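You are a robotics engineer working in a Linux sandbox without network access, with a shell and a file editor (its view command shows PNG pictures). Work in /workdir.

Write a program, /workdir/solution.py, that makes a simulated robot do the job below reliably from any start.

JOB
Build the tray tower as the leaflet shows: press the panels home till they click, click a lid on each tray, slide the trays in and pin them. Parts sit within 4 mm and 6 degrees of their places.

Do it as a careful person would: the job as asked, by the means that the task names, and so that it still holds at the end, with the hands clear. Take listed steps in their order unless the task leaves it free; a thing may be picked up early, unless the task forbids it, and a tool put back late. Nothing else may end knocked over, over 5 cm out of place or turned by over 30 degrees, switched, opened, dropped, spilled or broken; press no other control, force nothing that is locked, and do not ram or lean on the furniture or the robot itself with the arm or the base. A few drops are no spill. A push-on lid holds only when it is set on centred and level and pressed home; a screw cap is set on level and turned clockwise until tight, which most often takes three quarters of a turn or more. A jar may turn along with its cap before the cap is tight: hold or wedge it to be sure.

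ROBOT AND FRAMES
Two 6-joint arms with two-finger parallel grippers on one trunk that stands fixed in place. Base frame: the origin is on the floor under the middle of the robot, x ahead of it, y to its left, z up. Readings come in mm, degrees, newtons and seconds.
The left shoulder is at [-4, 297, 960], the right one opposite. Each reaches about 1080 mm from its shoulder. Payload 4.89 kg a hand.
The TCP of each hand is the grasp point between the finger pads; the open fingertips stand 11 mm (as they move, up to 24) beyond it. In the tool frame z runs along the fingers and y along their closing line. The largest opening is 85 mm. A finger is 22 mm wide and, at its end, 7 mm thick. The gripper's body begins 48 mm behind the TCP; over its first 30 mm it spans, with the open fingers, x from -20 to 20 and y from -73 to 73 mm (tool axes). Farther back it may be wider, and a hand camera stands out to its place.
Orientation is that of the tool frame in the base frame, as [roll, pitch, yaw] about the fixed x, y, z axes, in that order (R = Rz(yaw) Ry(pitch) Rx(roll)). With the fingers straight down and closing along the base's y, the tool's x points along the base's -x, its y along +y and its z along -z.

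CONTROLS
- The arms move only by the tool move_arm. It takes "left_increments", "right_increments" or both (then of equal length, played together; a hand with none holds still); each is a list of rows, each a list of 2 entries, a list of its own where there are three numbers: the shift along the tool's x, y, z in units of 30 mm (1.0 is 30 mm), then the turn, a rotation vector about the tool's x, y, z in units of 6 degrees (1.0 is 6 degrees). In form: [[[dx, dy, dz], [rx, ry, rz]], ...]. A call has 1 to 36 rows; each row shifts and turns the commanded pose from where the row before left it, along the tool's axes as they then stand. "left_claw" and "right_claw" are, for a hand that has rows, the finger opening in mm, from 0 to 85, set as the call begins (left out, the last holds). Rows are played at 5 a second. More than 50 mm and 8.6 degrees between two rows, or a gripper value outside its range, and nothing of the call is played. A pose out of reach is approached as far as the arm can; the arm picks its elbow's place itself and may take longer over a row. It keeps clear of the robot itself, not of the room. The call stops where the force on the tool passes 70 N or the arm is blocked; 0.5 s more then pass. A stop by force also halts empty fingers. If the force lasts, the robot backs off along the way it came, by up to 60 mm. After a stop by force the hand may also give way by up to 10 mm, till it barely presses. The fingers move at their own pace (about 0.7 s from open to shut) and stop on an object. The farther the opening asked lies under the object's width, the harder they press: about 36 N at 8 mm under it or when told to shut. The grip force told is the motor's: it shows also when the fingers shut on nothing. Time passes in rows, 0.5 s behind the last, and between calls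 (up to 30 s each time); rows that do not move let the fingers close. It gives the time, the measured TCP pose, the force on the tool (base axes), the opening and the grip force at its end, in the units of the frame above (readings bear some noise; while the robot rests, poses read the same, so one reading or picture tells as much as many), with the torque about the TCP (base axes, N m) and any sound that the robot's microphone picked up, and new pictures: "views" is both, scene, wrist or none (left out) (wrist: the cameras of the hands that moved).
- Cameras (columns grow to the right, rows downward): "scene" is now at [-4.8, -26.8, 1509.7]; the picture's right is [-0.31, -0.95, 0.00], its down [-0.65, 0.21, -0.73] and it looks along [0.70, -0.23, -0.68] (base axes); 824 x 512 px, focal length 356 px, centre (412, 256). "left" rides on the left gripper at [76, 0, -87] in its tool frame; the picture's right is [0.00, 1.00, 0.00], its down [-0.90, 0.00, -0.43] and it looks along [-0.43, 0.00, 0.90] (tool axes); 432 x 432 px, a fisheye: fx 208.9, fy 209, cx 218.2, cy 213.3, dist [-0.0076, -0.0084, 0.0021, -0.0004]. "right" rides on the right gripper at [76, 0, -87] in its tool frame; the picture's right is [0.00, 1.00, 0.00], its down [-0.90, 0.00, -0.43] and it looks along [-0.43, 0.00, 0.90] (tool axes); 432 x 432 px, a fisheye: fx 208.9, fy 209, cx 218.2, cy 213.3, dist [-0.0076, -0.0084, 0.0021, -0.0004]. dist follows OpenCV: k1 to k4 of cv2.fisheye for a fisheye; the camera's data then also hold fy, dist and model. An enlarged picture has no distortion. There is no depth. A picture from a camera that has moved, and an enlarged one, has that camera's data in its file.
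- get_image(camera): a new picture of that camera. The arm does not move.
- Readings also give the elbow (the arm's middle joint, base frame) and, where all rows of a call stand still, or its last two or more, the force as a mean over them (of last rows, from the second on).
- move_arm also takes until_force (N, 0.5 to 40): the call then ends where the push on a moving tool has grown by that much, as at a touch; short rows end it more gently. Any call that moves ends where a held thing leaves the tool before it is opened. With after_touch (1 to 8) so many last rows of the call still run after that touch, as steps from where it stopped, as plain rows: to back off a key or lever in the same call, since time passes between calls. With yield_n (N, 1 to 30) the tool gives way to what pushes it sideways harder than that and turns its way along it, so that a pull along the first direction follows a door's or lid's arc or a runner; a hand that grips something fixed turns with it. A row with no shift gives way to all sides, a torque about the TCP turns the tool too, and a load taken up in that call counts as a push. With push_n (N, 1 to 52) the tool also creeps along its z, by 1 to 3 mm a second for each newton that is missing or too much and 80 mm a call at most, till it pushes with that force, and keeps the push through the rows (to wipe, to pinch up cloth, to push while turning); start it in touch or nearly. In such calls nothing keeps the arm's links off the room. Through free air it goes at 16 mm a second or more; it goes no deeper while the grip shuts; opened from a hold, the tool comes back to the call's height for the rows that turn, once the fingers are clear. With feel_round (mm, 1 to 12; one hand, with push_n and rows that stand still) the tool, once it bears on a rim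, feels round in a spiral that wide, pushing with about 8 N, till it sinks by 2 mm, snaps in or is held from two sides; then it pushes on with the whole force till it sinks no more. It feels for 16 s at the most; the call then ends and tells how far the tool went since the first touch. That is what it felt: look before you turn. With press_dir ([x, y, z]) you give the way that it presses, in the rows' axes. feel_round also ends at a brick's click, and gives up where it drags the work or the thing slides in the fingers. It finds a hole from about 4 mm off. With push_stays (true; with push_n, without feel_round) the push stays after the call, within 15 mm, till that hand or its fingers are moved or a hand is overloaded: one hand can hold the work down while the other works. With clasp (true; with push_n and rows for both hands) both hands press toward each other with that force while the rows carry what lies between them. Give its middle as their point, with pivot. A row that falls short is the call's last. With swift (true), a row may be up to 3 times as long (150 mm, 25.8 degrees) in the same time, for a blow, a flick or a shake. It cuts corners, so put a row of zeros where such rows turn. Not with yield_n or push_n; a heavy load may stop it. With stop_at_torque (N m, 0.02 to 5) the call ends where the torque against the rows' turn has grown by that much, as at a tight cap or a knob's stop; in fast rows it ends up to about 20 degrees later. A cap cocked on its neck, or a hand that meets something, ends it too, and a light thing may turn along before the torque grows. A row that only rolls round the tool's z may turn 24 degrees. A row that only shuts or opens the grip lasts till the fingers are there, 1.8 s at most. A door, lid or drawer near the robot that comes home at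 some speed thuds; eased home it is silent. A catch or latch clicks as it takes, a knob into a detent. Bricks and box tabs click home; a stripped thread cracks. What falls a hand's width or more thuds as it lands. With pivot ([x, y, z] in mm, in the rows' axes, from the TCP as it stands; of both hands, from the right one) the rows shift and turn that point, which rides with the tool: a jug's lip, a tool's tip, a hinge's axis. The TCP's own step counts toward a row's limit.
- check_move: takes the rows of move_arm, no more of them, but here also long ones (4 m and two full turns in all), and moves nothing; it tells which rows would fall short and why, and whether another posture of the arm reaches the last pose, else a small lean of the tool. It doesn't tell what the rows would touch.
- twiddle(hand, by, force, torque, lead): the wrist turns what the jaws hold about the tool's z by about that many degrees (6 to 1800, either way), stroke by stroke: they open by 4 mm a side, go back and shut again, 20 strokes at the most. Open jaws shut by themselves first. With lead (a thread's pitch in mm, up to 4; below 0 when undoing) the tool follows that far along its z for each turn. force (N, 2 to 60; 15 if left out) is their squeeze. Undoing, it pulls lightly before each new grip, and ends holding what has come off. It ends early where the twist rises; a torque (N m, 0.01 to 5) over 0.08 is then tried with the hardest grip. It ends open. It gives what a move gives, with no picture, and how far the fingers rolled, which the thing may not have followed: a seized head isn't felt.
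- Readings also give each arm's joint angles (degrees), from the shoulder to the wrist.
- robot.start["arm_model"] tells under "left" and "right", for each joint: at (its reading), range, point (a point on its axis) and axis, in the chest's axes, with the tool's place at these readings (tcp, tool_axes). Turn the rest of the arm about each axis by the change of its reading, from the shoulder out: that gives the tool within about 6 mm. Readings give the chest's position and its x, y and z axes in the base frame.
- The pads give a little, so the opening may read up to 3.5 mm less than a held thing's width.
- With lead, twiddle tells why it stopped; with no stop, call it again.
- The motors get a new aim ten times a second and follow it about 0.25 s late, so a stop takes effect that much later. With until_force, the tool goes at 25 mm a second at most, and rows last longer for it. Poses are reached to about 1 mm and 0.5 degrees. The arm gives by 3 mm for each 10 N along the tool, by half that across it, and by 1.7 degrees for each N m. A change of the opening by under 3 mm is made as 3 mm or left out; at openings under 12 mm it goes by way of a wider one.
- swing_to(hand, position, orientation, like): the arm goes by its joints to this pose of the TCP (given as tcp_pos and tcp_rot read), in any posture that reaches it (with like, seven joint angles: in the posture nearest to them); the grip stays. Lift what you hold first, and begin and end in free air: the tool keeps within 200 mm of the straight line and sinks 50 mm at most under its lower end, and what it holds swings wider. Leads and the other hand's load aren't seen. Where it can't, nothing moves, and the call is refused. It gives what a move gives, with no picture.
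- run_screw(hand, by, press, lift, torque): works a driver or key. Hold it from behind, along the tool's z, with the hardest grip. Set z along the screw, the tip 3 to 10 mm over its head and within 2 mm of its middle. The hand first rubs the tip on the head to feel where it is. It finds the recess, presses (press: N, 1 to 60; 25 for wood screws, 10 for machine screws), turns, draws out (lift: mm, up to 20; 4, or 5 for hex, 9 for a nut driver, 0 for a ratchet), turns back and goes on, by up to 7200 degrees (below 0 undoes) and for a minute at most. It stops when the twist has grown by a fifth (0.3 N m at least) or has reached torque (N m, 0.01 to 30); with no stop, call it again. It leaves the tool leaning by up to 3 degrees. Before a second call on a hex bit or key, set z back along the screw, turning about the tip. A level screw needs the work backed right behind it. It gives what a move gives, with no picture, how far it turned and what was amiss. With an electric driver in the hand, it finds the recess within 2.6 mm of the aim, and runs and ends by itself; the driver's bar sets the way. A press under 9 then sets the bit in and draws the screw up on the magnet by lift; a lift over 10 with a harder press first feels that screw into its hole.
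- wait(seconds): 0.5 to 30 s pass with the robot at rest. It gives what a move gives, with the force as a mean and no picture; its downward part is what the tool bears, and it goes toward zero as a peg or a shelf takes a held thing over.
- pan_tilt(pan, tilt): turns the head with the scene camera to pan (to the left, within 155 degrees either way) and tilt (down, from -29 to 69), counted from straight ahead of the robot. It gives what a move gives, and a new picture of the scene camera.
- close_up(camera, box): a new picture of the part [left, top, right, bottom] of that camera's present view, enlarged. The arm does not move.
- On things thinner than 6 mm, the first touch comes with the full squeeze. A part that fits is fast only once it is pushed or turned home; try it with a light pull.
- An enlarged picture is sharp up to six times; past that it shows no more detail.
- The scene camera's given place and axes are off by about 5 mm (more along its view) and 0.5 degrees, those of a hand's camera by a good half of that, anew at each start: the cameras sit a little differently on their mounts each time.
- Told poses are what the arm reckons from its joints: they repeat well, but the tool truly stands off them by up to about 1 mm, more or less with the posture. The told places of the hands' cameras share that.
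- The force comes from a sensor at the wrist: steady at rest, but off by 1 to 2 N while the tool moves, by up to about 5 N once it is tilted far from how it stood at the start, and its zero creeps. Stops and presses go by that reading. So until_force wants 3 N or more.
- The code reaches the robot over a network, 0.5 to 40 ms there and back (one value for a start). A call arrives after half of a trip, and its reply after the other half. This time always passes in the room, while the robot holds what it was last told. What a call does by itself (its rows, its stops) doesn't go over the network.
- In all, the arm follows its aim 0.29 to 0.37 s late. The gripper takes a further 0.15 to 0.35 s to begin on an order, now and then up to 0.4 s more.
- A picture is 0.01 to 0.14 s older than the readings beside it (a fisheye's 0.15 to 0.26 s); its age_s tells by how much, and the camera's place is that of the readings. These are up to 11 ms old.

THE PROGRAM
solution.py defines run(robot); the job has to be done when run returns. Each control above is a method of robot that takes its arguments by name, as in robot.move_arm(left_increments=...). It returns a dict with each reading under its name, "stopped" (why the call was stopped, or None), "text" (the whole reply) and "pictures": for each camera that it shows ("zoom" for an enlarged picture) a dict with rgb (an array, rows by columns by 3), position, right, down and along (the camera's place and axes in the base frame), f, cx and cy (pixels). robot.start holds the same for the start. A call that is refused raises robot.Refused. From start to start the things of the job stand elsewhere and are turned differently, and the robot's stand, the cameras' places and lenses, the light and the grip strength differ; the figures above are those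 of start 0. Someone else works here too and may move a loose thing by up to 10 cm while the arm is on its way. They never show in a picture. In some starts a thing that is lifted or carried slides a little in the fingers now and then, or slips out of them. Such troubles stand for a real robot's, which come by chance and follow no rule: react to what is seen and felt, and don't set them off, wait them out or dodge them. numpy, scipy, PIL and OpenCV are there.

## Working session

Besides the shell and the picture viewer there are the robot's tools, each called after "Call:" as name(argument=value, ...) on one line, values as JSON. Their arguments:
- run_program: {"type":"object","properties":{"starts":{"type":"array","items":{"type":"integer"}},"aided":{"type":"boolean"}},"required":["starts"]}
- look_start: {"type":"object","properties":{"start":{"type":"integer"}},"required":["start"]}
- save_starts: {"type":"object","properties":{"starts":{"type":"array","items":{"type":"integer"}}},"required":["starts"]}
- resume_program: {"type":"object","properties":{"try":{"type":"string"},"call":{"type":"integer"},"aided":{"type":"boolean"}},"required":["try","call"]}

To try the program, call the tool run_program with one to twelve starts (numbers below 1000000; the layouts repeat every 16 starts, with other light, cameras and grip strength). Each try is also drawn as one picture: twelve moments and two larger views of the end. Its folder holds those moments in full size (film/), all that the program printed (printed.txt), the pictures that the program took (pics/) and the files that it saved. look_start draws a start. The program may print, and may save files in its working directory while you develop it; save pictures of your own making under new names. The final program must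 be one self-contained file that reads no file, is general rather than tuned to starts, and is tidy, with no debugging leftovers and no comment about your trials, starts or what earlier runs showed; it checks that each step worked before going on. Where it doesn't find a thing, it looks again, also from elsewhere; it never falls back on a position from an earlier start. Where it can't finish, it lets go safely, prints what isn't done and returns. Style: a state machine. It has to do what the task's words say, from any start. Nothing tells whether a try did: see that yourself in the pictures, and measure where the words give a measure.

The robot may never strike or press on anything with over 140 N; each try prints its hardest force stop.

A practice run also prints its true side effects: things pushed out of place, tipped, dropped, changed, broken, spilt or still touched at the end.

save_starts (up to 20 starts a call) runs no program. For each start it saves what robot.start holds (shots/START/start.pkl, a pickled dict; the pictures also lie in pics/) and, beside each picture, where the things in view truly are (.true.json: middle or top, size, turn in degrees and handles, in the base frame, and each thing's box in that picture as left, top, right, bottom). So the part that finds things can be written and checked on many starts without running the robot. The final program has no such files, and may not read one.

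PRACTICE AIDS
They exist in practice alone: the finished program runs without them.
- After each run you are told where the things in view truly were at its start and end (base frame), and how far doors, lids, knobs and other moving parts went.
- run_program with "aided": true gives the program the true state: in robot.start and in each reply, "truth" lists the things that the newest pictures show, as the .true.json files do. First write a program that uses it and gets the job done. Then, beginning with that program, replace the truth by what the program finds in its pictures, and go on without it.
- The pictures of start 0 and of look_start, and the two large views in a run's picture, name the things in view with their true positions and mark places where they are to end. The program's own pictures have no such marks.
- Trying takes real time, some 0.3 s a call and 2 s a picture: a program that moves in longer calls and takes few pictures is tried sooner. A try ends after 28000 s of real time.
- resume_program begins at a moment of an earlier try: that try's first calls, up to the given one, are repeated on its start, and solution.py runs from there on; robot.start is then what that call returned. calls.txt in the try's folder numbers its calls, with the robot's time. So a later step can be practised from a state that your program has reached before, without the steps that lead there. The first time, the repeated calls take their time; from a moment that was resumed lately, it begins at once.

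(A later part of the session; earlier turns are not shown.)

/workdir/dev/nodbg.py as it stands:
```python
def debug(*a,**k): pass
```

```bash
cd /workdir && wc -l src/*.py && cat build.sh && cat src/a_geometry.py src/b_parts.py
```

```text
   156 src/a_geometry.py
   237 src/b_parts.py
   201 src/c_vision.py
    86 src/d_arm.py
   256 src/e_survey.py
   395 src/f_motion.py
   300 src/g_plan.py
   190 src/h_eyes.py
   404 src/i_builder.py
  2225 total
#!/bin/bash
# build.sh [extra files]: concatenates src/*.py (+ extras) into solution.py
cd /workdir; cat src/*.py "$@" > solution.py; cat src/*.py dev/nodbg.py > dev/S.py
"""Builds the tray tower: back, sides, top, four lidded trays and the locking pin.

Lengths are in mm, angles in degrees, forces in N. A pose is a 4 x 4 matrix.
"""
import copy
import itertools
import time
from collections import Counter, namedtuple
from contextlib import contextmanager, suppress
from enum import Enum, auto
from functools import lru_cache

import cv2
import numpy as np
from scipy.optimize import least_squares
from scipy.spatial.distance import cdist
from scipy.spatial.transform import Rotation

# ---------------------------------------------------------------- geometry

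EYE = np.eye(4)
AXES = np.eye(3)


def pose(rotation=AXES, position=(0, 0, 0)):
    matrix = np.eye(4)
    matrix[:3, :3] = rotation
    matrix[:3, 3] = position
    return matrix


def shift(x=0.0, y=0.0, z=0.0):
    return pose(position=(x, y, z))


def turn(axis, degrees):
    c, s = np.cos(np.radians(degrees)), np.sin(np.radians(degrees))
    i, j = {"x": (1, 2), "y": (2, 0), "z": (0, 1)}[axis]
    matrix = np.eye(4)
    matrix[i, i] = matrix[j, j] = c
    matrix[j, i], matrix[i, j] = s, -s
    return matrix


inv = np.linalg.inv


def squared(matrix):
    """The same pose, rid of rounding errors."""
    return pose(Rotation.from_matrix(matrix[:3, :3]).as_matrix(), matrix[:3, 3])


def apply(matrix, points):
    return np.asarray(points, float) @ matrix[:3, :3].T + matrix[:3, 3]


def from_twist(twist):
    """The pose for three shifts and a rotation vector."""
    return pose(Rotation.from_rotvec(twist[3:], degrees=True).as_matrix(), twist[:3])


def to_twist(matrix):
    return np.r_[matrix[:3, 3], Rotation.from_matrix(matrix[:3, :3]).as_rotvec(degrees=True)]


def difference(a, b):
    """The distance and the angle between two poses."""
    twist = to_twist(inv(a) @ b)
    return np.linalg.norm(twist[:3]), np.linalg.norm(twist[3:])


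def heading(matrix):
    return np.degrees(np.arctan2(matrix[1, 0], matrix[0, 0]))


def slant(matrix):
    """How far a part's z axis is from the vertical."""
    return np.degrees(np.arccos(np.clip(matrix[2, 2], -1, 1)))


def flat(x, y, z, yaw):
    return shift(x, y, z) @ turn("z", yaw)


def wrap(degrees):
    return (degrees + 180) % 360 - 180


def unit(vectors):
    vectors = np.asarray(vectors, float)
    return vectors / np.maximum(np.linalg.norm(vectors, axis=-1, keepdims=True), 1e-9)


def dot(a, b):
    return np.einsum("...i,...i", a, b)


def pointing(yaw, lean=0.0):
    """A tool turned so that its camera trails the heading yaw and its fingers lean ahead."""
    return turn("z", yaw) @ turn("y", 180 - lean)


class Box:
    def __init__(self, xs, ys, zs, frame=EYE):
        limits = np.sort(np.array([xs, ys, zs], float), axis=1)
        self.half = (limits[:, 1] - limits[:, 0]) / 2
        self.frame = frame @ pose(position=limits.mean(axis=1))

    def placed(self, frame, grow=0.0):
        box = copy.copy(self)
        box.half, box.frame = self.half + grow, frame @ self.frame
        return box

    def wire(self, spacing):
        """Points along the twelve edges."""
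        ticks = [np.linspace(-1, 1, max(2, int(np.ceil(2 * h / spacing)) + 1)) for h in self.half]
        grid = np.array(list(itertools.product(*ticks)))
        return apply(self.frame, grid[(np.abs(grid) == 1).sum(axis=1) >= 2] * self.half)


class Boxes:
    """Several boxes, stacked so that they can be tested all at once."""

    def __init__(self, boxes):
        boxes = list(boxes)
        frames = np.array([box.frame for box in boxes]).reshape(-1, 4, 4)
        self.axes, self.centres = frames[:, :3, :3], frames[:, :3, 3]
        self.halves = np.array([box.half for box in boxes]).reshape(-1, 3)
        self.extents = (np.abs(self.axes) @ self.halves[..., None])[..., 0]

    def near(self, groups, reach):
        """The pairs of a group of points and a box that may come within reach of each other."""
        columns = groups.transpose(0, 2, 1)
        low, high = columns.min(axis=2, initial=np.inf) - reach, columns.max(axis=2, initial=-np.inf) + reach
        return np.nonzero(np.all((self.centres - self.extents < high[:, None])
                                 & (self.centres + self.extents > low[:, None]), axis=2))

    def clearance(self, groups, radii=0.0, reach=30.0):
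        """For each group of points, the gap from balls round them to the nearest box, up to reach."""
        group, box = self.near(groups, reach + np.max(radii))
        local = self.axes[box].transpose(0, 2, 1) @ (groups[group] - self.centres[box, None]).transpose(0, 2, 1)
        over = np.abs(local) - self.halves[box, :, None]
        gaps = np.sqrt(np.sum(np.maximum(over, 0) ** 2, axis=1)) + np.minimum(over.max(axis=1), 0) - radii
        least = np.full(len(groups), reach)
        np.minimum.at(least, group, gaps.min(axis=1, initial=reach))
        return least

    def crossed(self, starts, ends):
        """Which of the straight lines run through any of the boxes."""
        hit = np.zeros(starts.shape[:-1], bool)
        for i in self.near(np.vstack([starts.reshape(-1, 3), ends.reshape(-1, 3)])[None], 0)[1]:
            start, way = (starts - self.centres[i]) @ self.axes[i], (ends - starts) @ self.axes[i]
            way = np.where(np.abs(way) < 1e-9, 1e-9, way)
            middle, half = -start / way, self.halves[i] / np.abs(way)
            hit |= np.maximum((middle - half).max(axis=-1), 0) < np.minimum((middle + half).min(axis=-1), 1)
        return hit


# ---------------------------------------------------------------- the parts

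UP = AXES[2]
TINTS = {  # weights on the contrasts in R, G and B that tell a part from what lies round it; the stronger of them counts
    "white": [(0.0, 0.3, 0.7)], "wood": [(0.5, 0.6, -0.1)], "black": [(-0.4, -0.3, -0.3)],
    "grey": [(-2.0, 0.0, 2.0), (-0.2, -0.2, -0.2)], "steel": [(0.0, 0.3, 0.7), (-0.4, -0.3, -0.3)],
    "teal": [(-1.0, 0.7, 0.3)], "purple": [(0.3, -1.2, 0.9)], "green": [(-0.8, 1.1, -0.3)],
    "yellow": [(0.5, 0.5, -1.0)], "red": [(1.0, -0.7, -0.3)], "blue": [(-0.8, 0.0, 0.8)],
    "brown": [(2.0, 0.0, -2.0), (-0.4, -0.3, -0.3)],
}


class Shape:
    """A part's solid boxes, and points on those of its edges that show in pictures."""

    def __init__(self):
        self.boxes = []
        self.coloured = []
        self.rows = []

    def solid(self, box, tint=None):
        self.boxes.append(box)
        if tint:
            self.coloured.append((box, tint))

    def point(self, place, tangent, face_a, face_b, tint, outline_only=False, bulge=0.0):
        self.rows.append(np.r_[place, unit(tangent), face_a, face_b, TINTS[tint][0], TINTS[tint][-1],
                               outline_only, bulge])

    def edge(self, start, end, face_a, face_b, tint, outline_only=False, bulge=0.0, spacing=2.5):
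        start, end = np.array(start, float), np.array(end, float)
        count = max(2, int(np.linalg.norm(end - start) / spacing))
        for share in (np.arange(count) + 0.5) / count:
            self.point(start + share * (end - start), end - start, face_a, face_b, tint, outline_only, bulge)

    def rectangle(self, xs, ys, z, tint, trim=0.7, face=UP, sense=1, **options):
        """The rim of a level face; sense -1 makes it the rim of a hole."""
        for side in (0, 1):
            out = (2 * side - 1) * sense
            self.edge((xs[side], ys[0] + trim, z), (xs[side], ys[1] - trim, z), face, (out, 0, 0), tint, **options)
            self.edge((xs[0] + trim, ys[side], z), (xs[1] - trim, ys[side], z), face, (0, out, 0), tint, **options)

    def block(self, xs, ys, zs, tint, radius=0.0, outline_only=False):
        """A solid box whose upright corners may be rounded."""
        self.solid(Box(xs, ys, zs), tint)
        self.rectangle(xs, ys, zs[1], tint, radius + 0.7, outline_only=outline_only)
        if tint != "wood":   # shaded wood looks like the table
            self.rectangle(xs, ys, zs[0], tint, radius + 0.7, face=-UP, outline_only=True)
        if not radius:
            for i, j in itertools.product((0, 1), repeat=2):
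                self.edge((xs[i], ys[j], zs[0] + 0.7), (xs[i], ys[j], zs[1] - 0.7),
                          (2 * i - 1, 0, 0), (0, 2 * j - 1, 0), tint, outline_only)

    def circle(self, centre, radius, tint, face=UP, sense=1, painted=False, count=16, **options):
        for angle in np.linspace(0, 2 * np.pi, count, endpoint=False):
            out = np.array([np.cos(angle), np.sin(angle), 0])
            side = 0.01 * out - face if painted else sense * out
            self.point(np.array(centre) + radius * out, np.cross(UP, out), face, side, tint, **options)

    def rod(self, radius, zs, tint, spacing):
        """An upright cylinder. Its outline lies wherever its side turns away from the camera."""
        self.solid(Box(around(0, 0.7 * radius), around(0, 0.7 * radius), zs), tint)
        for bulge in (radius, -radius):
            self.edge((0, 0, zs[0] + 2), (0, 0, zs[1] - 2), UP, UP, tint, bulge=bulge, spacing=spacing)

    def done(self):
        table = np.array(self.rows)
        self.points, self.tangents, self.face_a, self.face_b = np.split(table[:, :12], 4, axis=1)
        self.tints = table[:, 12:18].reshape(-1, 2, 3)
        self.outline_only, self.bulge = table[:, 18] > 0, table[:, 19]
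        self.wire = np.vstack([box.wire(max(12, box.half.max() / 10)) for box in self.boxes])
        return self


def around(middle, half):
    return middle - half, middle + half


BASE_HEIGHT = 18.0
PANEL_HEIGHT = 132.0     # between the shoulders
FOOT_TAB = 11.5
HEAD_TAB = 7.5
PANEL_X = 31.0
PIN_Y = -52.0
TRAY_HOLE_Y = -62.5
TRAY_HEIGHT = 14.0
LID_LIP = 3.8
LID_PLATE = 6.0
LID_HEIGHT = 14.5
TOP_PLATE = 8.0
TOP_HEIGHT = 28.0
RAILS = (4.0, 36.0, 68.0, 100.0)   # their upper faces, over the base
PIN_LENGTH = 140.0
PIN_HEAD = 16.0
TABLE_HEIGHT = 740.0
TABLE_SIZE = (790.0, 833.0)   # front to back, wall to left edge


def base_shape():
    """Origin under its middle; the trays enter from -y, the purple side stands at +x."""
    shape = Shape()
    shape.block((-60, 60), (-80, 80), (0, BASE_HEIGHT), "white", radius=10)
    for xs, ys in ((around(0, 20.4), around(58.5, 3.4)), (around(PANEL_X, 3.4), around(10, 30.4)),
                   (around(-PANEL_X, 3.4), around(-15, 12.4)), (around(-PANEL_X, 3.4), around(35, 12.4))):
        shape.rectangle(xs, ys, BASE_HEIGHT - 0.8, "white", sense=-1)
    shape.circle((47, 10, BASE_HEIGHT), 5, "purple", painted=True)
    shape.circle((-47, 10, BASE_HEIGHT), 5, "teal", painted=True)
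    return shape.done()


def panel_shape(half_width, tint, tabs, rail_side, fallen=False):
    """Origin in the middle of the lower shoulder; x runs through the panel. A fallen one shows its tabs and rails."""
    shape = Shape()
    shape.block((-3, 3), (-half_width, half_width), (0, PANEL_HEIGHT), tint, outline_only=fallen)
    for ys, zs in [((-15, 15), (PANEL_HEIGHT, PANEL_HEIGHT + HEAD_TAB))] + [(ys, (-FOOT_TAB, 0)) for ys in tabs]:
        if fallen:
            shape.block((-3, 3), ys, zs, tint, outline_only=True)
        else:
            shape.solid(Box((-3, 3), ys, zs))
    for side in (1, -1):   # a held panel is seen edge on, where only the edges across it tell how it sits
        for y, z, half, face in ((half_width, 0, 2.2, -UP), (half_width, PANEL_HEIGHT, 2.2, UP),
                                 (15, PANEL_HEIGHT, 2, UP), (13, PANEL_HEIGHT + HEAD_TAB, 0.6, UP)):
            shape.edge((-half, side * y, z), (half, side * y, z), face, (0, side, 0), tint, fallen, spacing=half / 4)
    for rail in RAILS if rail_side else ():
        shape.block(sorted((3 * rail_side, 8 * rail_side)), (-half_width, half_width), (rail - 4, rail), tint,
                    outline_only=True)
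        for z, face in ((rail, UP), (rail - 4, -UP)) if fallen else ():
            shape.edge((8 * rail_side, 4 - half_width, z), (8 * rail_side, half_width - 4, z), face, face, tint,
                       spacing=5)
    return shape.done()


def top_shape():
    """Origin on its underside, midway between the side slots."""
    shape = Shape()
    shape.block((-41.7, 41.7), (-44.8, 53.8), (0, TOP_PLATE), "white", radius=4)
    for xs, ys in ((around(0, 15.4), around(48.5, 3.4)), (around(PANEL_X, 3.4), around(0, 15.4)),
                   (around(-PANEL_X, 3.4), around(0, 15.4))):
        shape.rectangle(xs, ys, TOP_PLATE, "white", sense=-1)
    shape.solid(Box((-7, 7), (-22, 22), (TOP_PLATE, TOP_HEIGHT)))
    return shape.done()


def tray_shape(tint):
    """Origin under the middle of its body; the handle points to -y."""
    shape = Shape()
    shape.block((-27, 27), (-44, 44), (0, TRAY_HEIGHT), tint, radius=4, outline_only=True)
    shape.block((-13, 13), (-74, -44), (0, TRAY_HEIGHT), tint, outline_only=True)
    shape.edge((-12, -74, TRAY_HEIGHT), (12, -74, TRAY_HEIGHT), UP, (0, -1, 0), tint)
    shape.circle((0, TRAY_HOLE_Y, TRAY_HEIGHT - 2), 4.5, tint, sense=-1)
    return shape.done()


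def lid_shape():
    """Origin under its middle."""
    shape = Shape()
    shape.block((-27, 27), (-44, 44), (LID_LIP, LID_PLATE), "white", radius=4, outline_only=True)
    shape.solid(Box((-24, 24), (-41, 41), (0, LID_LIP)))
    shape.solid(Box((-6, 6), (-18, 18), (LID_PLATE, LID_HEIGHT)))
    for end in (1, -1):   # what shows of it between the fingers that hold its tray
        for y, half in ((44, 11), (18, 4)):
            shape.edge((-half, end * y, LID_PLATE), (half, end * y, LID_PLATE), UP, (0, end, 0), "white", spacing=half / 3)
    return shape.done()


def rack_shape():
    shape = Shape()
    shape.block((-110, 110), (-55, 55), (0, 18), "wood", radius=6)
    return shape.done()


def pin_block_shape():
    shape = Shape()
    shape.block((-30, 30), (-30, 30), (0, 45), "wood", radius=5)
    return shape.done()


def pin_shape():
    """Origin at its tip."""
    shape = Shape()
    shape.rod(3, (0, PIN_LENGTH - PIN_HEAD), "steel", spacing=5)
    shape.rod(9, (PIN_LENGTH - PIN_HEAD, PIN_LENGTH), "black", spacing=1.5)
    shape.circle((0, 0, 0.5), 2.5, "steel", face=-UP, count=32, outline_only=True)
    shape.circle((0, 0, PIN_LENGTH - PIN_HEAD), 9, "black", face=-UP, count=24, outline_only=True)
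    shape.circle((0, 0, PIN_LENGTH - 1), 8.5, "black", count=24, outline_only=True)
    return shape.done()


def leaflet_shape():
    """Origin in the middle of its foot; it leans back toward +x."""
    shape = Shape()
    board = turn("y", -60.5)
    shape.solid(Box((0, 301), (-210, 210), (-6, 0), board))
    shape.coloured += [(Box((4, 40), (-210, 210), (0, 2)), "white"), (Box((-30, -4), (-210, 210), (0, 2)), "brown"),
                       (Box((-4, 24), (-290, -226), (0, 2)), "brown")]
    shape.solid(Box((0, 160), (-210, 210), (0, 4)))
    corners = apply(board, [(0, -210, 0), (301, -210, 0), (301, 210, 0), (0, 210, 0)])
    for start, end in zip(corners, np.roll(corners, -1, axis=0)):
        out = unit(np.cross(end - start, board[:3, 2]))
        shape.edge(start, end, board[:3, 2], 0.01 * out - board[:3, 2], "white", spacing=8)
    return shape.done()


def table_shape():
    """Origin on its top, at the front corner by the wall; x runs to the back, y to the left."""
    shape = Shape()
    depth, width = TABLE_SIZE
    shape.solid(Box((0, depth), (0, width), (-25, -1)))
    shape.edge((0, 0, 0), (depth, 0, 0), UP, (0, -0.01, -1), "brown", spacing=8)
    shape.edge((0, width, 0), (depth, width, 0), UP, (0, 0.01, -1), "brown", spacing=8)
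    shape.edge((0, 0, 0), (0, width, 0), UP, (-0.01, 0, -1), "white", spacing=8)
    return shape.done()


TRAYS = ("green", "yellow", "red", "blue")   # from the bottom up, as in the leaflet
PANEL_BUILDS = {"back": (34, "grey", [(-20, 20)], 0), "purple": (45, "purple", [(-30, 30)], -1),
                "teal": (45, "teal", [(-37, -13), (13, 37)], 1)}
PANELS = tuple(PANEL_BUILDS)
SHAPES = {
    "base": base_shape(), "top": top_shape(), "lid": lid_shape(), "rack": rack_shape(),
    "block": pin_block_shape(), "pin": pin_shape(), "leaflet": leaflet_shape(), "table": table_shape(),
    **{kind: panel_shape(*build) for kind, build in PANEL_BUILDS.items()},
    **{colour: tray_shape(colour) for colour in TRAYS},
}
FALLEN_SHAPES = SHAPES | {kind: panel_shape(*build, fallen=True) for kind, build in PANEL_BUILDS.items()}
IN_HOLDER = {"back": flat(0, 0, 18, 90), "purple": shift(85, 0, 18), "teal": shift(-85, 0, 18), "pin": shift(z=5)}
ON_TRAY = shift(z=TRAY_HEIGHT - LID_LIP)
IN_TOWER = {
    "back": flat(0, 58.5, BASE_HEIGHT, 90),
    "purple": flat(PANEL_X, 10, BASE_HEIGHT, 0),
    "teal": flat(-PANEL_X, 10, BASE_HEIGHT, 0),
    "top": shift(0, 10, BASE_HEIGHT + PANEL_HEIGHT),
    "pin": shift(0, PIN_Y, BASE_HEIGHT + RAILS[-1] + TRAY_HEIGHT + PIN_HEAD - PIN_LENGTH),
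    **{colour: shift(0, PIN_Y - TRAY_HOLE_Y, BASE_HEIGHT + rail) for colour, rail in zip(TRAYS, RAILS)},
}
```

```bash
cd /workdir && cat src/c_vision.py src/d_arm.py
```

```text
# ---------------------------------------------------------------- pictures and edge fitting

class Picture:
    """One picture with its camera, and the boxes and balls of the robot that block its view."""

    def __init__(self, data, correction=EYE, boxes=(), balls=None):
        self.rgb = np.asarray(data["rgb"], np.float32)
        axes = np.array([data["right"], data["down"], data["along"]], float).T
        self.told = pose(Rotation.from_matrix(axes).as_matrix(), data["position"])
        self.frame = self.told @ correction
        self.focal = np.array([data["f"], data.get("fy", data["f"])])
        self.middle = np.array([data["cx"], data["cy"]]) - 0.5
        self.bend = data["dist"] if data.get("model") == "fisheye" else None
        self.boxes = list(boxes)
        self.balls = np.zeros((0, 4)) if balls is None else balls

    @property
    def eye(self):
        return self.frame[:3, 3]

    def project(self, points):
        local = (np.asarray(points, float) - self.eye) @ self.frame[:3, :3]
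        if self.bend is None:
            return self.middle + self.focal * local[..., :2] / np.maximum(local[..., 2:], 1e-3)
        off = np.maximum(np.hypot(local[..., 0], local[..., 1]), 1e-9)
        angle = np.arctan2(off, local[..., 2])
        angle = angle * (1 + sum(k * angle ** (2 * i + 2) for i, k in enumerate(self.bend)))
        return self.middle + self.focal * local[..., :2] * (angle / off)[..., None]

    def inside(self, pixels, border=2):
        size = np.array(self.rgb.shape[1::-1])
        within = np.all((pixels >= border) & (pixels <= size - 1 - border), axis=-1)
        if self.bend is not None:
            within &= np.linalg.norm(pixels - self.middle, axis=-1) < 1.1 * self.focal[0]
        return within

    def hidden(self, points, boxes=()):
        covered = Boxes(itertools.chain(self.boxes, boxes)).crossed(points, self.eye)
        ways = unit(points - self.eye)
        for ball in self.balls:
            to_ball = ball[:3] - self.eye
            along = ways @ to_ball
            covered |= (along > 0) & (to_ball @ to_ball - along ** 2 < ball[3] ** 2)
        return covered

    def sample(self, pixels):
        pixels = np.clip(pixels, -10, 5000).astype(np.float32)
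        return cv2.remap(self.rgb, pixels[..., 0], pixels[..., 1], cv2.INTER_LINEAR, borderMode=cv2.BORDER_REPLICATE)

    def scale(self, point):
        """Pixels per mm at a point."""
        across = unit(np.cross(point - self.eye, self.frame[:3, 1]))
        return np.linalg.norm(self.project(point + across) - self.project(point))


class Trace:
    """How strong an edge the picture shows across each visible edge point of a placed shape.

    joined are the boxes of the shapes that move with it; blockers are all others.
    """

    def __init__(self, shape, place, picture, joined, blockers, reach, frame):
        points = apply(place, shape.points)
        to_eye = unit(picture.eye - points)
        tangents, face_a, face_b = (ways @ place[:3, :3].T for ways in (shape.tangents, shape.face_a, shape.face_b))
        across = unit(np.cross(tangents, to_eye))
        bulge = shape.bulge[:, None]
        points = points + bulge * across
        face_a = np.where(bulge != 0, unit(bulge * across + to_eye), face_a)
        face_b = np.where(bulge != 0, unit(bulge * across - to_eye), face_b)
        sees_a, sees_b = dot(face_a, to_eye) > 0, dot(face_b, to_eye) > 0
        pixels = picture.project(points)
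        across *= np.sign(dot(across, face_a + face_b))[:, None]
        own = Boxes(box.placed(place) for box in shape.boxes)
        beside = points + 0.8 * across
        outline = (sees_a ^ sees_b) & ~own.crossed(beside - 300 * to_eye, beside + 300 * to_eye)
        keep = np.where(shape.outline_only, outline, sees_a | sees_b) & picture.inside(pixels, 4)
        keep &= ~own.crossed(points + 0.05 * across + 3 * to_eye, picture.eye)
        keep[keep] = ~picture.hidden((points + 0.5 * to_eye)[keep], joined + blockers)
        self.outline = outline[keep]
        self.silhouette = self.outline & ~Boxes(joined).crossed(beside[keep], (beside - 300 * to_eye)[keep])
        self.reach, self.count = reach, int(keep.sum())
        if not self.count:
            return
        points, pixels = points[keep], pixels[keep]
        along = unit(picture.project(points + tangents[keep]) - pixels)
        normal = along[:, ::-1] * (1, -1)
        normal *= -np.sign(dot(picture.project(points + across[keep]) - pixels, normal))[:, None]
        self.pixels, self.normal = pixels, normal
        self.slopes = np.stack([dot(picture.project(apply(frame @ from_twist(0.01 * step) @ inv(frame), points))
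                                    - pixels, normal) / 0.01 for step in np.eye(6)], axis=1)
        steps = np.arange(-reach - 2, reach + 3)
        line = pixels[:, None] + steps[None, :, None] * normal[:, None]
        colours = sum(picture.sample(line + side * along[:, None]) for side in (-1.5, -0.5, 0.5, 1.5)) / 4
        self.change = colours[:, 2:] - colours[:, :-2]
        level = cv2.blur(colours, (9, 1), borderType=cv2.BORDER_REPLICATE)[:, 1:-1]
        contrast = self.change / ((level + level.mean(axis=-1, keepdims=True)) / 2 + 10)
        tinted = (contrast @ shape.tints[keep].transpose(0, 2, 1)).max(axis=-1)
        self.strength = np.where(self.outline[:, None], np.maximum(tinted, 0), np.abs(contrast.mean(axis=-1)))

    def votes(self, twists, slack):
        """The mean edge strength that each of the small moves would meet."""
        strength = np.minimum(self.strength / 0.35, 1).astype(np.float32)
        strength = cv2.GaussianBlur(cv2.dilate(strength, np.ones((1, 2 * slack + 1))), (0, 1), 0.5 * slack + 0.5)
        rows = np.arange(self.count)[::max(1, self.count // 150)]
        offsets = np.rint(twists @ self.slopes[rows].T).astype(int) + self.reach + 1
        return strength[rows, np.clip(offsets, 0, strength.shape[1] - 1)].mean(axis=1)

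    def offsets(self):
        """For each point, the pixels to its edge and how clear that edge is."""
        inner = self.strength[:, 1:-1]
        peaks = (inner >= self.strength[:, :-2]) & (inner >= self.strength[:, 2:])
        steps = np.arange(-self.reach, self.reach + 1)
        best = np.argmax(inner * peaks / (1 + (steps / (0.7 * self.reach)) ** 2), axis=1)
        rows = np.arange(self.count)
        clear = inner[rows, best] * peaks[rows, best]
        near = self.change[rows[:, None], best[:, None] + np.arange(3)]
        before, middle, after = dot(near, unit(near[:, 1])[:, None]).T
        fine = np.clip(0.5 * (after - before) / np.maximum(2 * middle - before - after, 1e-3), -1, 1)
        return steps[best] + fine, np.clip((clear - 0.04) / 0.1, 0, 1)


class Fit:
    """Moves a shape, or several joined ones, until its edges lie on those in a picture.

    The moves are shifts along and turns about the axes of frame. play gives for each of the six how far it
    may be off; the whole play is searched first. quality is the share of the silhouette that is then found,
    agreement the share of all edges, and telling that of the edges which a shift along x or z would move.
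    spread tells how exact each of the six values is.
    """

    def __init__(self, members, place, picture, play, blockers=(), frame=None, more_pictures=()):
        self.members, self.place, self.blockers = members, place, list(blockers)
        self.pictures = [picture, *more_pictures]
        self.play = np.array(play, float)
        self.mount = EYE if frame is None else inv(place) @ frame
        self.grain = max(1.0, picture.scale(place[:3, 3]) / 2.5)   # pixels within which a shape is true
        self.quality, self.agreement, self.telling, self.count, self.silhouette = 0.0, 0.0, 0.0, 0, 0
        self.spread = np.full(6, np.inf)
        for share in (1, 0.25):
            if self.search(share * self.play) < 3 * self.grain:
                break
        self.refine()

    @property
    def match(self):
        return (self.quality + self.agreement) / 2

    def traces(self, reach):
        boxes = [[box.placed(self.place @ offset) for box in shape.boxes] for shape, offset in self.members]
        found = [Trace(shape, self.place @ offset, picture, sum(boxes[:i] + boxes[i + 1:], []), self.blockers,
                       reach, self.place @ self.mount)
                 for picture in self.pictures for i, (shape, offset) in enumerate(self.members)]
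        return [trace for trace in found if trace.count]

    def move(self, twist):
        self.place = self.place @ self.mount @ from_twist(twist) @ inv(self.mount)

    def search(self, play):
        """Takes the best of a grid of moves. Returns the grid's step in pixels."""
        traces = self.traces(1)
        if not traces:
            return 0.0
        sweep = np.percentile(np.abs(np.vstack([trace.slopes for trace in traces])), 90, axis=0) * play
        wide = np.argsort(-sweep)[:4]
        step = max(1.5, sweep[wide].max() / 10)
        ticks = [np.linspace(-1, 1, 2 * min(int(sweep[i] / step), 2 if i == wide[3] else 10) + 1) * play[i]
                 if i in wide and sweep[i] > step else [0.0] for i in range(6)]
        twists = np.stack(np.meshgrid(*ticks), axis=-1).reshape(-1, 6)
        traces = self.traces(int(min(120, 1.5 * sweep[wide].max() + 4)))
        votes = sum(trace.count * trace.votes(twists, int(step / 2)) for trace in traces)
        votes *= 1 - 0.03 * np.sum((twists / play) ** 2, axis=1)
        self.move(twists[np.argmax(votes)])
        return step

    def refine(self):
        start = self.place
        for reach in (5, 3, 2, 2):
            traces = self.traces(round(reach * self.grain))
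            self.count = sum(trace.count for trace in traces)
            if self.count < 8:
                return
            offsets, clear = np.hstack([trace.offsets() for trace in traces])
            offsets, slopes = offsets / self.grain, np.vstack([trace.slopes for trace in traces]) / self.grain
            moved = to_twist(inv(start @ self.mount) @ self.place @ self.mount)
            twist = np.zeros(6)
            for width in (1.0, 0.5, 0.3, 0.25, 0.25):
                weights = clear / (1 + ((offsets - slopes @ twist) / (width * reach)) ** 2) ** 2
                normal = slopes.T @ (slopes * weights[:, None]) + np.diag(self.play ** -2)
                twist = np.linalg.solve(normal, slopes.T @ (weights * offsets) - moved / self.play ** 2)
            self.move(twist)
        good = (np.abs(offsets - slopes @ twist) < 1.2) & (clear > 0.5)
        silhouette = np.hstack([trace.silhouette for trace in traces])
        self.silhouette = int(silhouette.sum())
        self.quality = good[silhouette].sum() / max(self.silhouette, 1)
        self.agreement = good.mean()
        weights = slopes[:, 0] ** 2 + slopes[:, 2] ** 2
        self.telling = good @ weights / weights.sum()
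        self.spread = np.sqrt(np.diag(np.linalg.inv(normal)))


# ---------------------------------------------------------------- the shape of the robot

HANDS = ("left", "right")
CAMERA = shift(76.4, 0, -86.4) @ turn("y", -25.5) @ turn("z", 90)
OPEN = 85.0


def fingertip(gap):
    """How far the fingertips stand beyond the TCP at this opening."""
    return 11 + 0.95 * (np.sqrt(57.15 ** 2 - (gap / 2 - 5) ** 2) - 43.1)


def gripper_boxes(gap):
    """The gripper in the tool frame; the first two boxes are the finger pads."""
    tip, half = fingertip(gap), gap / 2
    pads, rest = [], []
    for side in (1, -1):
        pads.append(Box((-11, 11), (side * half, side * (half + 7.5)), (tip - 38, tip)))
        rest.append(Box((-8, 8), (side * (half + 7), side * (half + 14)), (tip - 41, tip - 6)))
        rest.append(Box((-14, 14), (side * (half + 2), side * (half + 33)), (tip - 56, tip - 40)))
        for near, far in (((half + 8, tip - 47), (13, -80)), ((half + 26, tip - 50), (half / 3 + 50, tip - 101))):
            dy, dz = side * (far[0] - near[0]), far[1] - near[1]
            link = shift(0, side * near[0], near[1]) @ turn("x", np.degrees(np.arctan2(dz, dy)))
            rest.append(Box((-19, 19), (-5, np.hypot(dy, dz) + 5), (-7, 7), link))
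    rest += [Box((-8, 8), (-27, 27), (-70, -48)), Box((-15, 15), (-27, 27), (-70, -54)),
             Box((-18, 18), (-41, 41), (-100, -66)),
             Box((-37, 37), (-26, 26), (-150, -99)), Box((-26, 26), (-37, 37), (-150, -99)),
             Box((-56, -32), (-17, 17), (-127, -83))]
    camera = Box((-14, 14), (-13, 13), (-29, -1), CAMERA)
    return pads + rest + [camera]


def ball_chain(start, end, radius, count):
    share = np.linspace(0, 1, count)[:, None]
    centres = start[..., None, :] * (1 - share) + end[..., None, :] * share
    return np.concatenate([centres, np.full(centres.shape[:-1] + (1,), float(radius))], axis=-1)


class Arm:
    """Closed-form kinematics of one arm in its elbow-up posture. The left arm is worked out in a mirror."""

    def __init__(self, model, chest):
        points, axes = np.array(model["point"]), np.array(model["axis"])
        self.mirror = np.array([1, -np.sign(points[0, 1]), 1])
        self.foot = (points[0] + chest) * self.mirror
        across = axes[1]
        level = points - np.outer(points @ across, across)
        self.upper = np.linalg.norm(level[3] - level[1])
        self.fore = np.linalg.norm(level[4] - level[3])
        self.offsets = np.abs((points[[1, 4, 5]] - points[0]) @ across)
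        self.wrist = abs((points[6] - points[5]) @ axes[5])
        self.hand = abs((np.array(model["tcp"]) - points[5]) @ axes[6])
        self.limits = np.array(model["range"])[[0, 1, 3, 4, 5, 6]]

    def solve(self, tools):
        """For tool poses: the joint angles, the reach to spare, and balls (x, y, z, radius) that fill the links."""
        x_axis, z_axis, tcp = (tools[..., :3, i] * self.mirror for i in (0, 2, 3))
        centre = tcp - self.hand * z_axis
        span = centre - self.foot
        flat_span = np.maximum(np.hypot(span[..., 0], span[..., 1]), self.offsets[2] + 1)
        pan = np.arctan2(span[..., 1], span[..., 0]) - np.arcsin(self.offsets[2] / flat_span)
        ahead = np.stack([np.cos(pan), np.sin(pan), 0 * pan], axis=-1)
        inward = np.cross(UP, ahead)
        link = unit(np.cross(z_axis, inward))
        wrist = centre - self.wrist * link - self.offsets[2] * inward
        out, up = dot(wrist - self.foot, ahead), (wrist - self.foot)[..., 2]
        length = np.hypot(out, up)
        bend = np.arccos(np.clip((length ** 2 - self.upper ** 2 - self.fore ** 2) / (2 * self.upper * self.fore), -1, 1))
        lift = np.arctan2(out, up) - np.arctan2(self.fore * np.sin(bend), self.upper + self.fore * np.cos(bend))
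        pitch = lift + bend + np.arctan2(link[..., 2], dot(link, ahead))
        swing = np.arccos(np.clip(dot(z_axis, inward), -1, 1))
        roll = np.arctan2(dot(np.cross(-link, x_axis), z_axis), dot(-link, x_axis))
        joints = np.degrees(np.stack([pan, lift, bend, pitch, swing, roll], axis=-1))
        elbow = self.foot + self.upper * (np.sin(lift)[..., None] * ahead + np.cos(lift)[..., None] * UP)
        shoulder_in, fore_in, wrist_in = (offset * inward for offset in self.offsets)
        balls = np.concatenate([
            ball_chain(self.foot + shoulder_in, elbow + shoulder_in, 58, 8),
            ball_chain(elbow + 25 * inward, elbow + 145 * inward, 62, 3),
            ball_chain(elbow + fore_in, wrist + fore_in, 43, 10),
            ball_chain(wrist - 13 * inward, wrist + wrist_in, 45, 5),
            ball_chain(wrist + wrist_in - 15 * link, centre, 44, 4),
            ball_chain(centre - 20 * z_axis, centre + 80 * z_axis, 43, 5)], axis=-2)
        balls[..., :3] *= self.mirror
        return joints, self.upper + self.fore - length, balls
```

```bash
cd /workdir && cat src/e_survey.py
```

```text
# ---------------------------------------------------------------- finding things

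COLOURS = {  # against the table, as logs: red over green, blue over green, brightness; the play in hue and in brightness
    "white": (-0.13, 0.13, 0.65, 0.14, 0.38), "wood": (-0.03, -0.08, 0.36, 0.08, 0.25),
    "grey": (-0.16, 0.18, -0.05, 0.11, 0.55), "black": (-0.10, 0.11, -1.10, 0.30, 0.55),
    "steel": (-0.13, 0.13, 0.10, 0.14, 0.70), "teal": (-0.88, 0.13, -0.50, 0.45, 1.00),
    "purple": (0.30, 0.80, -0.20, 0.38, 0.80), "green": (-1.03, -0.42, -0.40, 0.38, 0.80),
    "yellow": (0.06, -1.20, 0.00, 0.70, 0.80), "red": (1.18, 0.24, -0.60, 0.60, 0.80),
    "blue": (-0.58, 0.87, -0.30, 0.45, 0.80), "brown": (0.00, 0.00, -0.10, 0.09, 0.35),
}


def levelled(place):
    return flat(place[0, 3], place[1, 3], TABLE_HEIGHT, heading(place))


def grounded(place, eye):
    """The pose moved along the line of sight until it stands on the table."""
    way = place[:3, 3] - eye
    return levelled(shift(*(way * (TABLE_HEIGHT - place[2, 3]) / way[2])) @ place)


class Plan:
    """A picture redrawn as a level plane seen from above: rows run along the frame's x, columns along its y."""

    def __init__(self, picture, frame, xs, ys, step, blockers=()):
        self.frame, self.step = frame @ shift(xs[0], ys[0]), step
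        grid = np.stack(np.meshgrid(np.arange(0, xs[1] - xs[0], step), np.arange(0, ys[1] - ys[0], step), [0.0],
                                    indexing="ij"), axis=-1)[:, :, 0]
        self.picture, self.points = picture, apply(self.frame, grid)
        pixels = picture.project(self.points)
        self.logs = np.log(picture.sample(pixels) + 10)
        self.seen = picture.inside(pixels) & ~self.behind(blockers)

    def behind(self, blockers):
        """Where the robot or one of the boxes hides the plane."""
        rows, columns, _ = self.points.shape
        return self.picture.hidden(self.points[::3, ::3], blockers).repeat(3, 0).repeat(3, 1)[:rows, :columns]

    def place(self, row, column, yaw):
        return self.frame @ flat(row * self.step, column * self.step, 0, yaw)


def find_table(pictures, facing):
    """The table's frame: origin at its front corner by the wall, x to the back, y to the left."""
    step = 5.0
    depth, width = (int(size / step) for size in TABLE_SIZE)
    plans = [Plan(picture, flat(0, 0, TABLE_HEIGHT, facing), (-400, 1900), (-1150, 1150), step) for picture in pictures]
    middle = (plans[0].seen.shape[1] / 2, plans[0].seen.shape[0] / 2)

    def attempt(yaw):
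        warp = cv2.getRotationMatrix2D(middle, -yaw, 1)
        sides = []
        for axis, length in ((0, width), (1, depth)):
            clear = 0
            for plan in plans:
                logs = cv2.warpAffine(plan.logs, warp, plan.seen.shape[::-1])
                seen = cv2.warpAffine(plan.seen.astype(np.float32), warp, plan.seen.shape[::-1]) > 0.99
                change = np.roll(logs, -1, axis) - np.roll(logs, 1, axis)
                change = np.clip(change, -0.25, 0.25) * (np.roll(seen, -1, axis) & np.roll(seen, 1, axis))[..., None]
                mean = cv2.blur(change, (length, 1) if axis == 0 else (1, length), anchor=(0, 0), borderType=cv2.BORDER_CONSTANT)
                clear = clear + np.stack([mean.mean(axis=-1), 2 * (mean[..., 2] - mean[..., 0])])
            sides.append(np.sqrt(np.abs(clear)) * np.sign(clear))
        across, along = sides
        score = (across[0, :-depth, :-width] + np.abs(across[0, depth:, :-width]) / 2
                 - along[0, :-depth, :-width] + along[1, :-depth, width:])
        row, column = np.unravel_index(np.argmax(score), score.shape)
        x, y = cv2.invertAffineTransform(warp) @ (column, row, 1)
        return score[row, column], yaw, plans[0].place(y, x, yaw)

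    _, rough, _ = max((attempt(yaw) for yaw in np.arange(-44, 45, 2.0)), key=lambda found: found[0])
    score, _, frame = max((attempt(rough + yaw) for yaw in np.arange(-1, 1.1, 0.5)), key=lambda found: found[0])
    return frame, score


class Finder:
    """Looks all over the table in one picture: first for a part's colours, then for its edges."""

    def __init__(self, picture, table, blockers, step=4.0):
        self.picture, self.table, self.blockers, self.step = picture, table, blockers, step
        self.plans = {}
        plan = self.plan(0)
        front = slice(0, len(plan.seen) * 3 // 5)
        bare = plan.logs[front][plan.seen[front]]
        self.ground = np.median(bare, axis=0) if len(bare) else np.zeros(3)

    def plan(self, height):
        if height not in self.plans:
            self.plans[height] = Plan(self.picture, self.table @ shift(z=height), (0, TABLE_SIZE[0]),
                                      (0, TABLE_SIZE[1]), self.step, self.blockers)
        return self.plans[height]

    def likeness(self, colour, height):
        """How much each spot at a height looks like the colour, and whether it is in view."""
        plan = self.plan(height)
        red, green, blue = np.moveaxis(plan.logs - self.ground, -1, 0)
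        reddish, bluish, bright, hue_play, bright_play = COLOURS[colour]
        off = (((red - green - reddish) ** 2 + (blue - green - bluish) ** 2) / hue_play ** 2
               + ((red + green + blue) / 3 - bright) ** 2 / bright_play ** 2)
        return np.dstack([plan.seen / (1 + off ** 3), plan.seen]).astype(np.float32)

    def sections(self, members):
        """Level cuts through the coloured boxes, as masks round the origin, by colour and height."""
        cuts = []
        for shape, offset in members:
            for box, colour in shape.coloured:
                corners = box.placed(offset).wire(1000)
                low, high = corners.min(axis=0), corners.max(axis=0)
                if np.prod(high[:2] - low[:2]) > 100 and min(box.half) > 0.9:
                    shares = (0.5,) if high[2] - low[2] < 60 else (0.3, 0.8)
                    cuts += [(4 * round((low[2] + share * (high[2] - low[2])) / 4), colour, low[:2], high[:2])
                             for share in shares]
        half = int(max(np.linalg.norm(np.maximum(-low, high)) for _, _, low, high in cuts) / self.step) + 6
        ticks = self.step * np.arange(-half, half + 1)
        masks = {}
        for height, colour, low, high in sorted(cuts, key=lambda cut: cut[0]):
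            rows, columns = (np.clip(np.minimum(ticks - low[i], high[i] - ticks) / self.step + 0.5, 0, 1) for i in (0, 1))
            mask = np.outer(rows, columns).astype(np.float32)
            for key in masks:
                if key[0] != colour:
                    masks[key] *= 1 - mask
            masks[colour, height] = np.maximum(masks.get((colour, height), 0), mask)
        return masks

    def guesses(self, members, count, swing):
        """The poses at which the colours fit best, each with its score."""
        masks = self.sections(members)
        areas = {key: mask.sum() for key, mask in masks.items()}
        main = max(areas, key=areas.get)
        whole = np.maximum.reduce(list(masks.values()))
        ring = cv2.dilate(whole, np.ones((9, 9))) - cv2.dilate(whole, np.ones((5, 5)))
        weights = {key: np.sqrt(area) for key, area in areas.items() if area > 3}
        terms = [(self.likeness(*key), masks[key], weight / sum(weights.values())) for key, weight in weights.items()]
        terms.append((self.likeness(*main), ring, -0.7))
        yaws = np.arange(-swing, swing, 10 if len(whole) < 80 else 5)
        scores = np.zeros((len(yaws),) + self.plan(0).seen.shape, np.float32)
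        for score, yaw in zip(scores, yaws):
            warp = cv2.getRotationMatrix2D(((len(whole) - 1) / 2,) * 2, float(yaw), 1)
            for likeness, mask, weight in terms:
                sums = cv2.filter2D(likeness, -1, cv2.warpAffine(mask / mask.sum(), warp, mask.shape),
                                    borderType=cv2.BORDER_CONSTANT)
                score += weight * sums[..., 0] / np.maximum(sums[..., 1], 0.7)
        for _ in range(count):
            index, row, column = np.unravel_index(np.argmax(scores), scores.shape)
            yield scores[index, row, column], self.plan(0).place(row, column, yaws[index])
            scores[np.abs(wrap(yaws - yaws[index])) < 35, max(row - 7, 0):row + 8, max(column - 7, 0):column + 9] = -1

    def find(self, members, last=None, count=4, swing=180):
        """The pose at which the shapes stand on the table, or None. last is where they stood before."""
        length = np.ptp(members[0][0].wire, axis=0)
        tries = [(score, place, (14, max(14, length[1] / 10), 4, 0.3, 0.3, 9))
                 for score, place in self.guesses(members, count, swing) if score > 0.3]
        if last is not None and len(members) > 2:
            tries += [(0.3, shift(x, y) @ last @ turn("z", yaw), (26, 26, 3, 0.3, 0.3, 14))
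                      for x, y, yaw in itertools.product(range(-90, 91, 45), range(-90, 91, 45), (0, 25, -25))]
        best, best_mark = None, 0.0
        for score, place, play in tries:
            if Boxes(self.blockers).clearance(place[None, None, :3, 3])[0] < 10:
                continue
            fit = Fit(members, place, self.picture, play, self.blockers)
            mark = 2 * fit.match + score
            if fit.match > 0.65 and fit.silhouette > 30 and mark > best_mark:
                best, best_mark = grounded(fit.place, self.picture.eye), mark
        return best


def skin(members, count):
    """Spots all over the coloured faces of joined shapes: places, normals times area, and colours."""
    faces = [(box.placed(offset), colour, axis, side) for shape, offset in members for box, colour in shape.coloured
             for axis in range(3) for side in (1, -1)]
    areas = np.cumsum([4 * np.prod(box.half) / box.half[axis] for box, _, axis, _ in faces])
    solids = Boxes(box.placed(offset) for shape, offset in members for box in shape.boxes)
    spots = []
    for number in np.arange(count) + 0.5:
        box, colour, axis, side = faces[np.searchsorted(areas, areas[-1] * number / count)]
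        local = 2 * (number * np.array([0.819, 0.671, 0.550]) % 1) - 1
        local[axis] = side
        place, normal = apply(box.frame, local * box.half), side * box.frame[:3, axis]
        if solids.clearance((place + normal)[None, None])[0] > 0:
            spots.append((place, normal * areas[-1] / count, colour))
    return [np.array(column) for column in zip(*spots)]


class Swarm:
    """Finds a fallen part, in whatever attitude: many poses vie to cover the most of its colours in all pictures.

    Where one of the boxes alike stands, the part's colours prove nothing; behind the tall ones, nor does their lack.
    """

    STEP = 2.0

    def __init__(self, members, pictures, table, alike, tall):
        self.table, self.chance = table, np.random.default_rng(0)
        self.spots, self.normals, colours = skin(members, 160)
        palette, self.colours = np.unique(colours, return_inverse=True)
        self.views = []
        for picture in pictures:
            finder = Finder(picture, table, [], self.STEP)
            plan = finder.plan(0)
            signs = np.array([2 * finder.likeness(colour, 0)[..., 0] - plan.seen for colour in palette])
            signs = np.clip(signs, plan.behind(tall) - 1.0, 1.0 - plan.behind(alike))
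            self.views.append((apply(inv(table), picture.eye), np.pad(signs, ((0, 0), (1, 1), (1, 1)))))

    def signs(self, view, points, colours):
        """From -1 to 1: how much the picture speaks for these colours at the points, given in the table's frame."""
        eye, signs = view
        ways = points - eye
        cells = (eye[:2] - ways[..., :2] * eye[2] / np.minimum(ways[..., 2:], -1)) / self.STEP + 1.5
        cells = np.clip(cells, 0, np.array(signs.shape[1:]) - 1).astype(int)
        return np.where(points[..., 2] < -3, -1.0, signs[colours, cells[..., 0], cells[..., 1]])

    def scores(self, turns, places):
        axes = turns.as_matrix().transpose(0, 2, 1)
        points, normals = self.spots @ axes + places[:, None], self.normals @ axes
        total = 0
        for view in self.views:
            to_eye = view[0] - points
            sizes = np.maximum(dot(normals, to_eye), 0) / dot(to_eye, to_eye) ** 1.5
            cover = dot(sizes, self.signs(view, points, self.colours))
            total += np.sign(cover) * np.sqrt(np.abs(cover))
        return total

    def seeds(self, count):
        """Random poses, each of which puts one spot of the part where all pictures show that spot's colour."""
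        points = self.chance.uniform(0, TABLE_SIZE + (110,), (600000, 3))
        spots = self.chance.integers(len(self.spots), size=len(points))
        support = sum(self.signs(view, points, self.colours[spots]) for view in self.views)
        best = np.argsort(-support)[:count // 5].repeat(5)
        turns = Rotation.from_quat(self.chance.normal(size=(len(best), 4)))
        return turns, points[best] - turns.apply(self.spots[spots[best]])

    def poses(self, count):
        """The best poses, in the room's frame."""
        turns, places = self.seeds(10000)
        scores = self.scores(turns, places)
        for size, spread in zip(np.geomspace(2000, 40, 24).astype(int), np.geomspace(20, 2, 24)):
            best = np.argsort(-scores)[:size]
            turns, places, scores = turns[best], places[best], scores[best]
            for _ in range(min(2000 // size, 10) + 1):
                pivots = self.spots[self.chance.integers(len(self.spots), size=size)]
                steps = self.chance.normal(size=(size, 6)) * self.chance.uniform(0, spread, (size, 1))
                new_turns = Rotation.from_rotvec(steps[:, 3:], degrees=True) * turns
                new_places = places + steps[:, :3] + turns.apply(pivots) - new_turns.apply(pivots)
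                new_scores = self.scores(new_turns, new_places)
                better = (new_scores > scores)[:, None]
                turns = Rotation.from_quat(np.where(better, new_turns.as_quat(), turns.as_quat()))
                places, scores = np.where(better, new_places, places), np.maximum(scores, new_scores)
        found = []
        for i in np.argsort(-scores):
            place = self.table @ pose(turns[i].as_matrix(), places[i])
            spots = apply(place, self.spots)
            if all(cdist(spots, apply(other, self.spots)).min(axis=1).max() > 15 for other in found):
                found.append(place)
        return found[:count]
```

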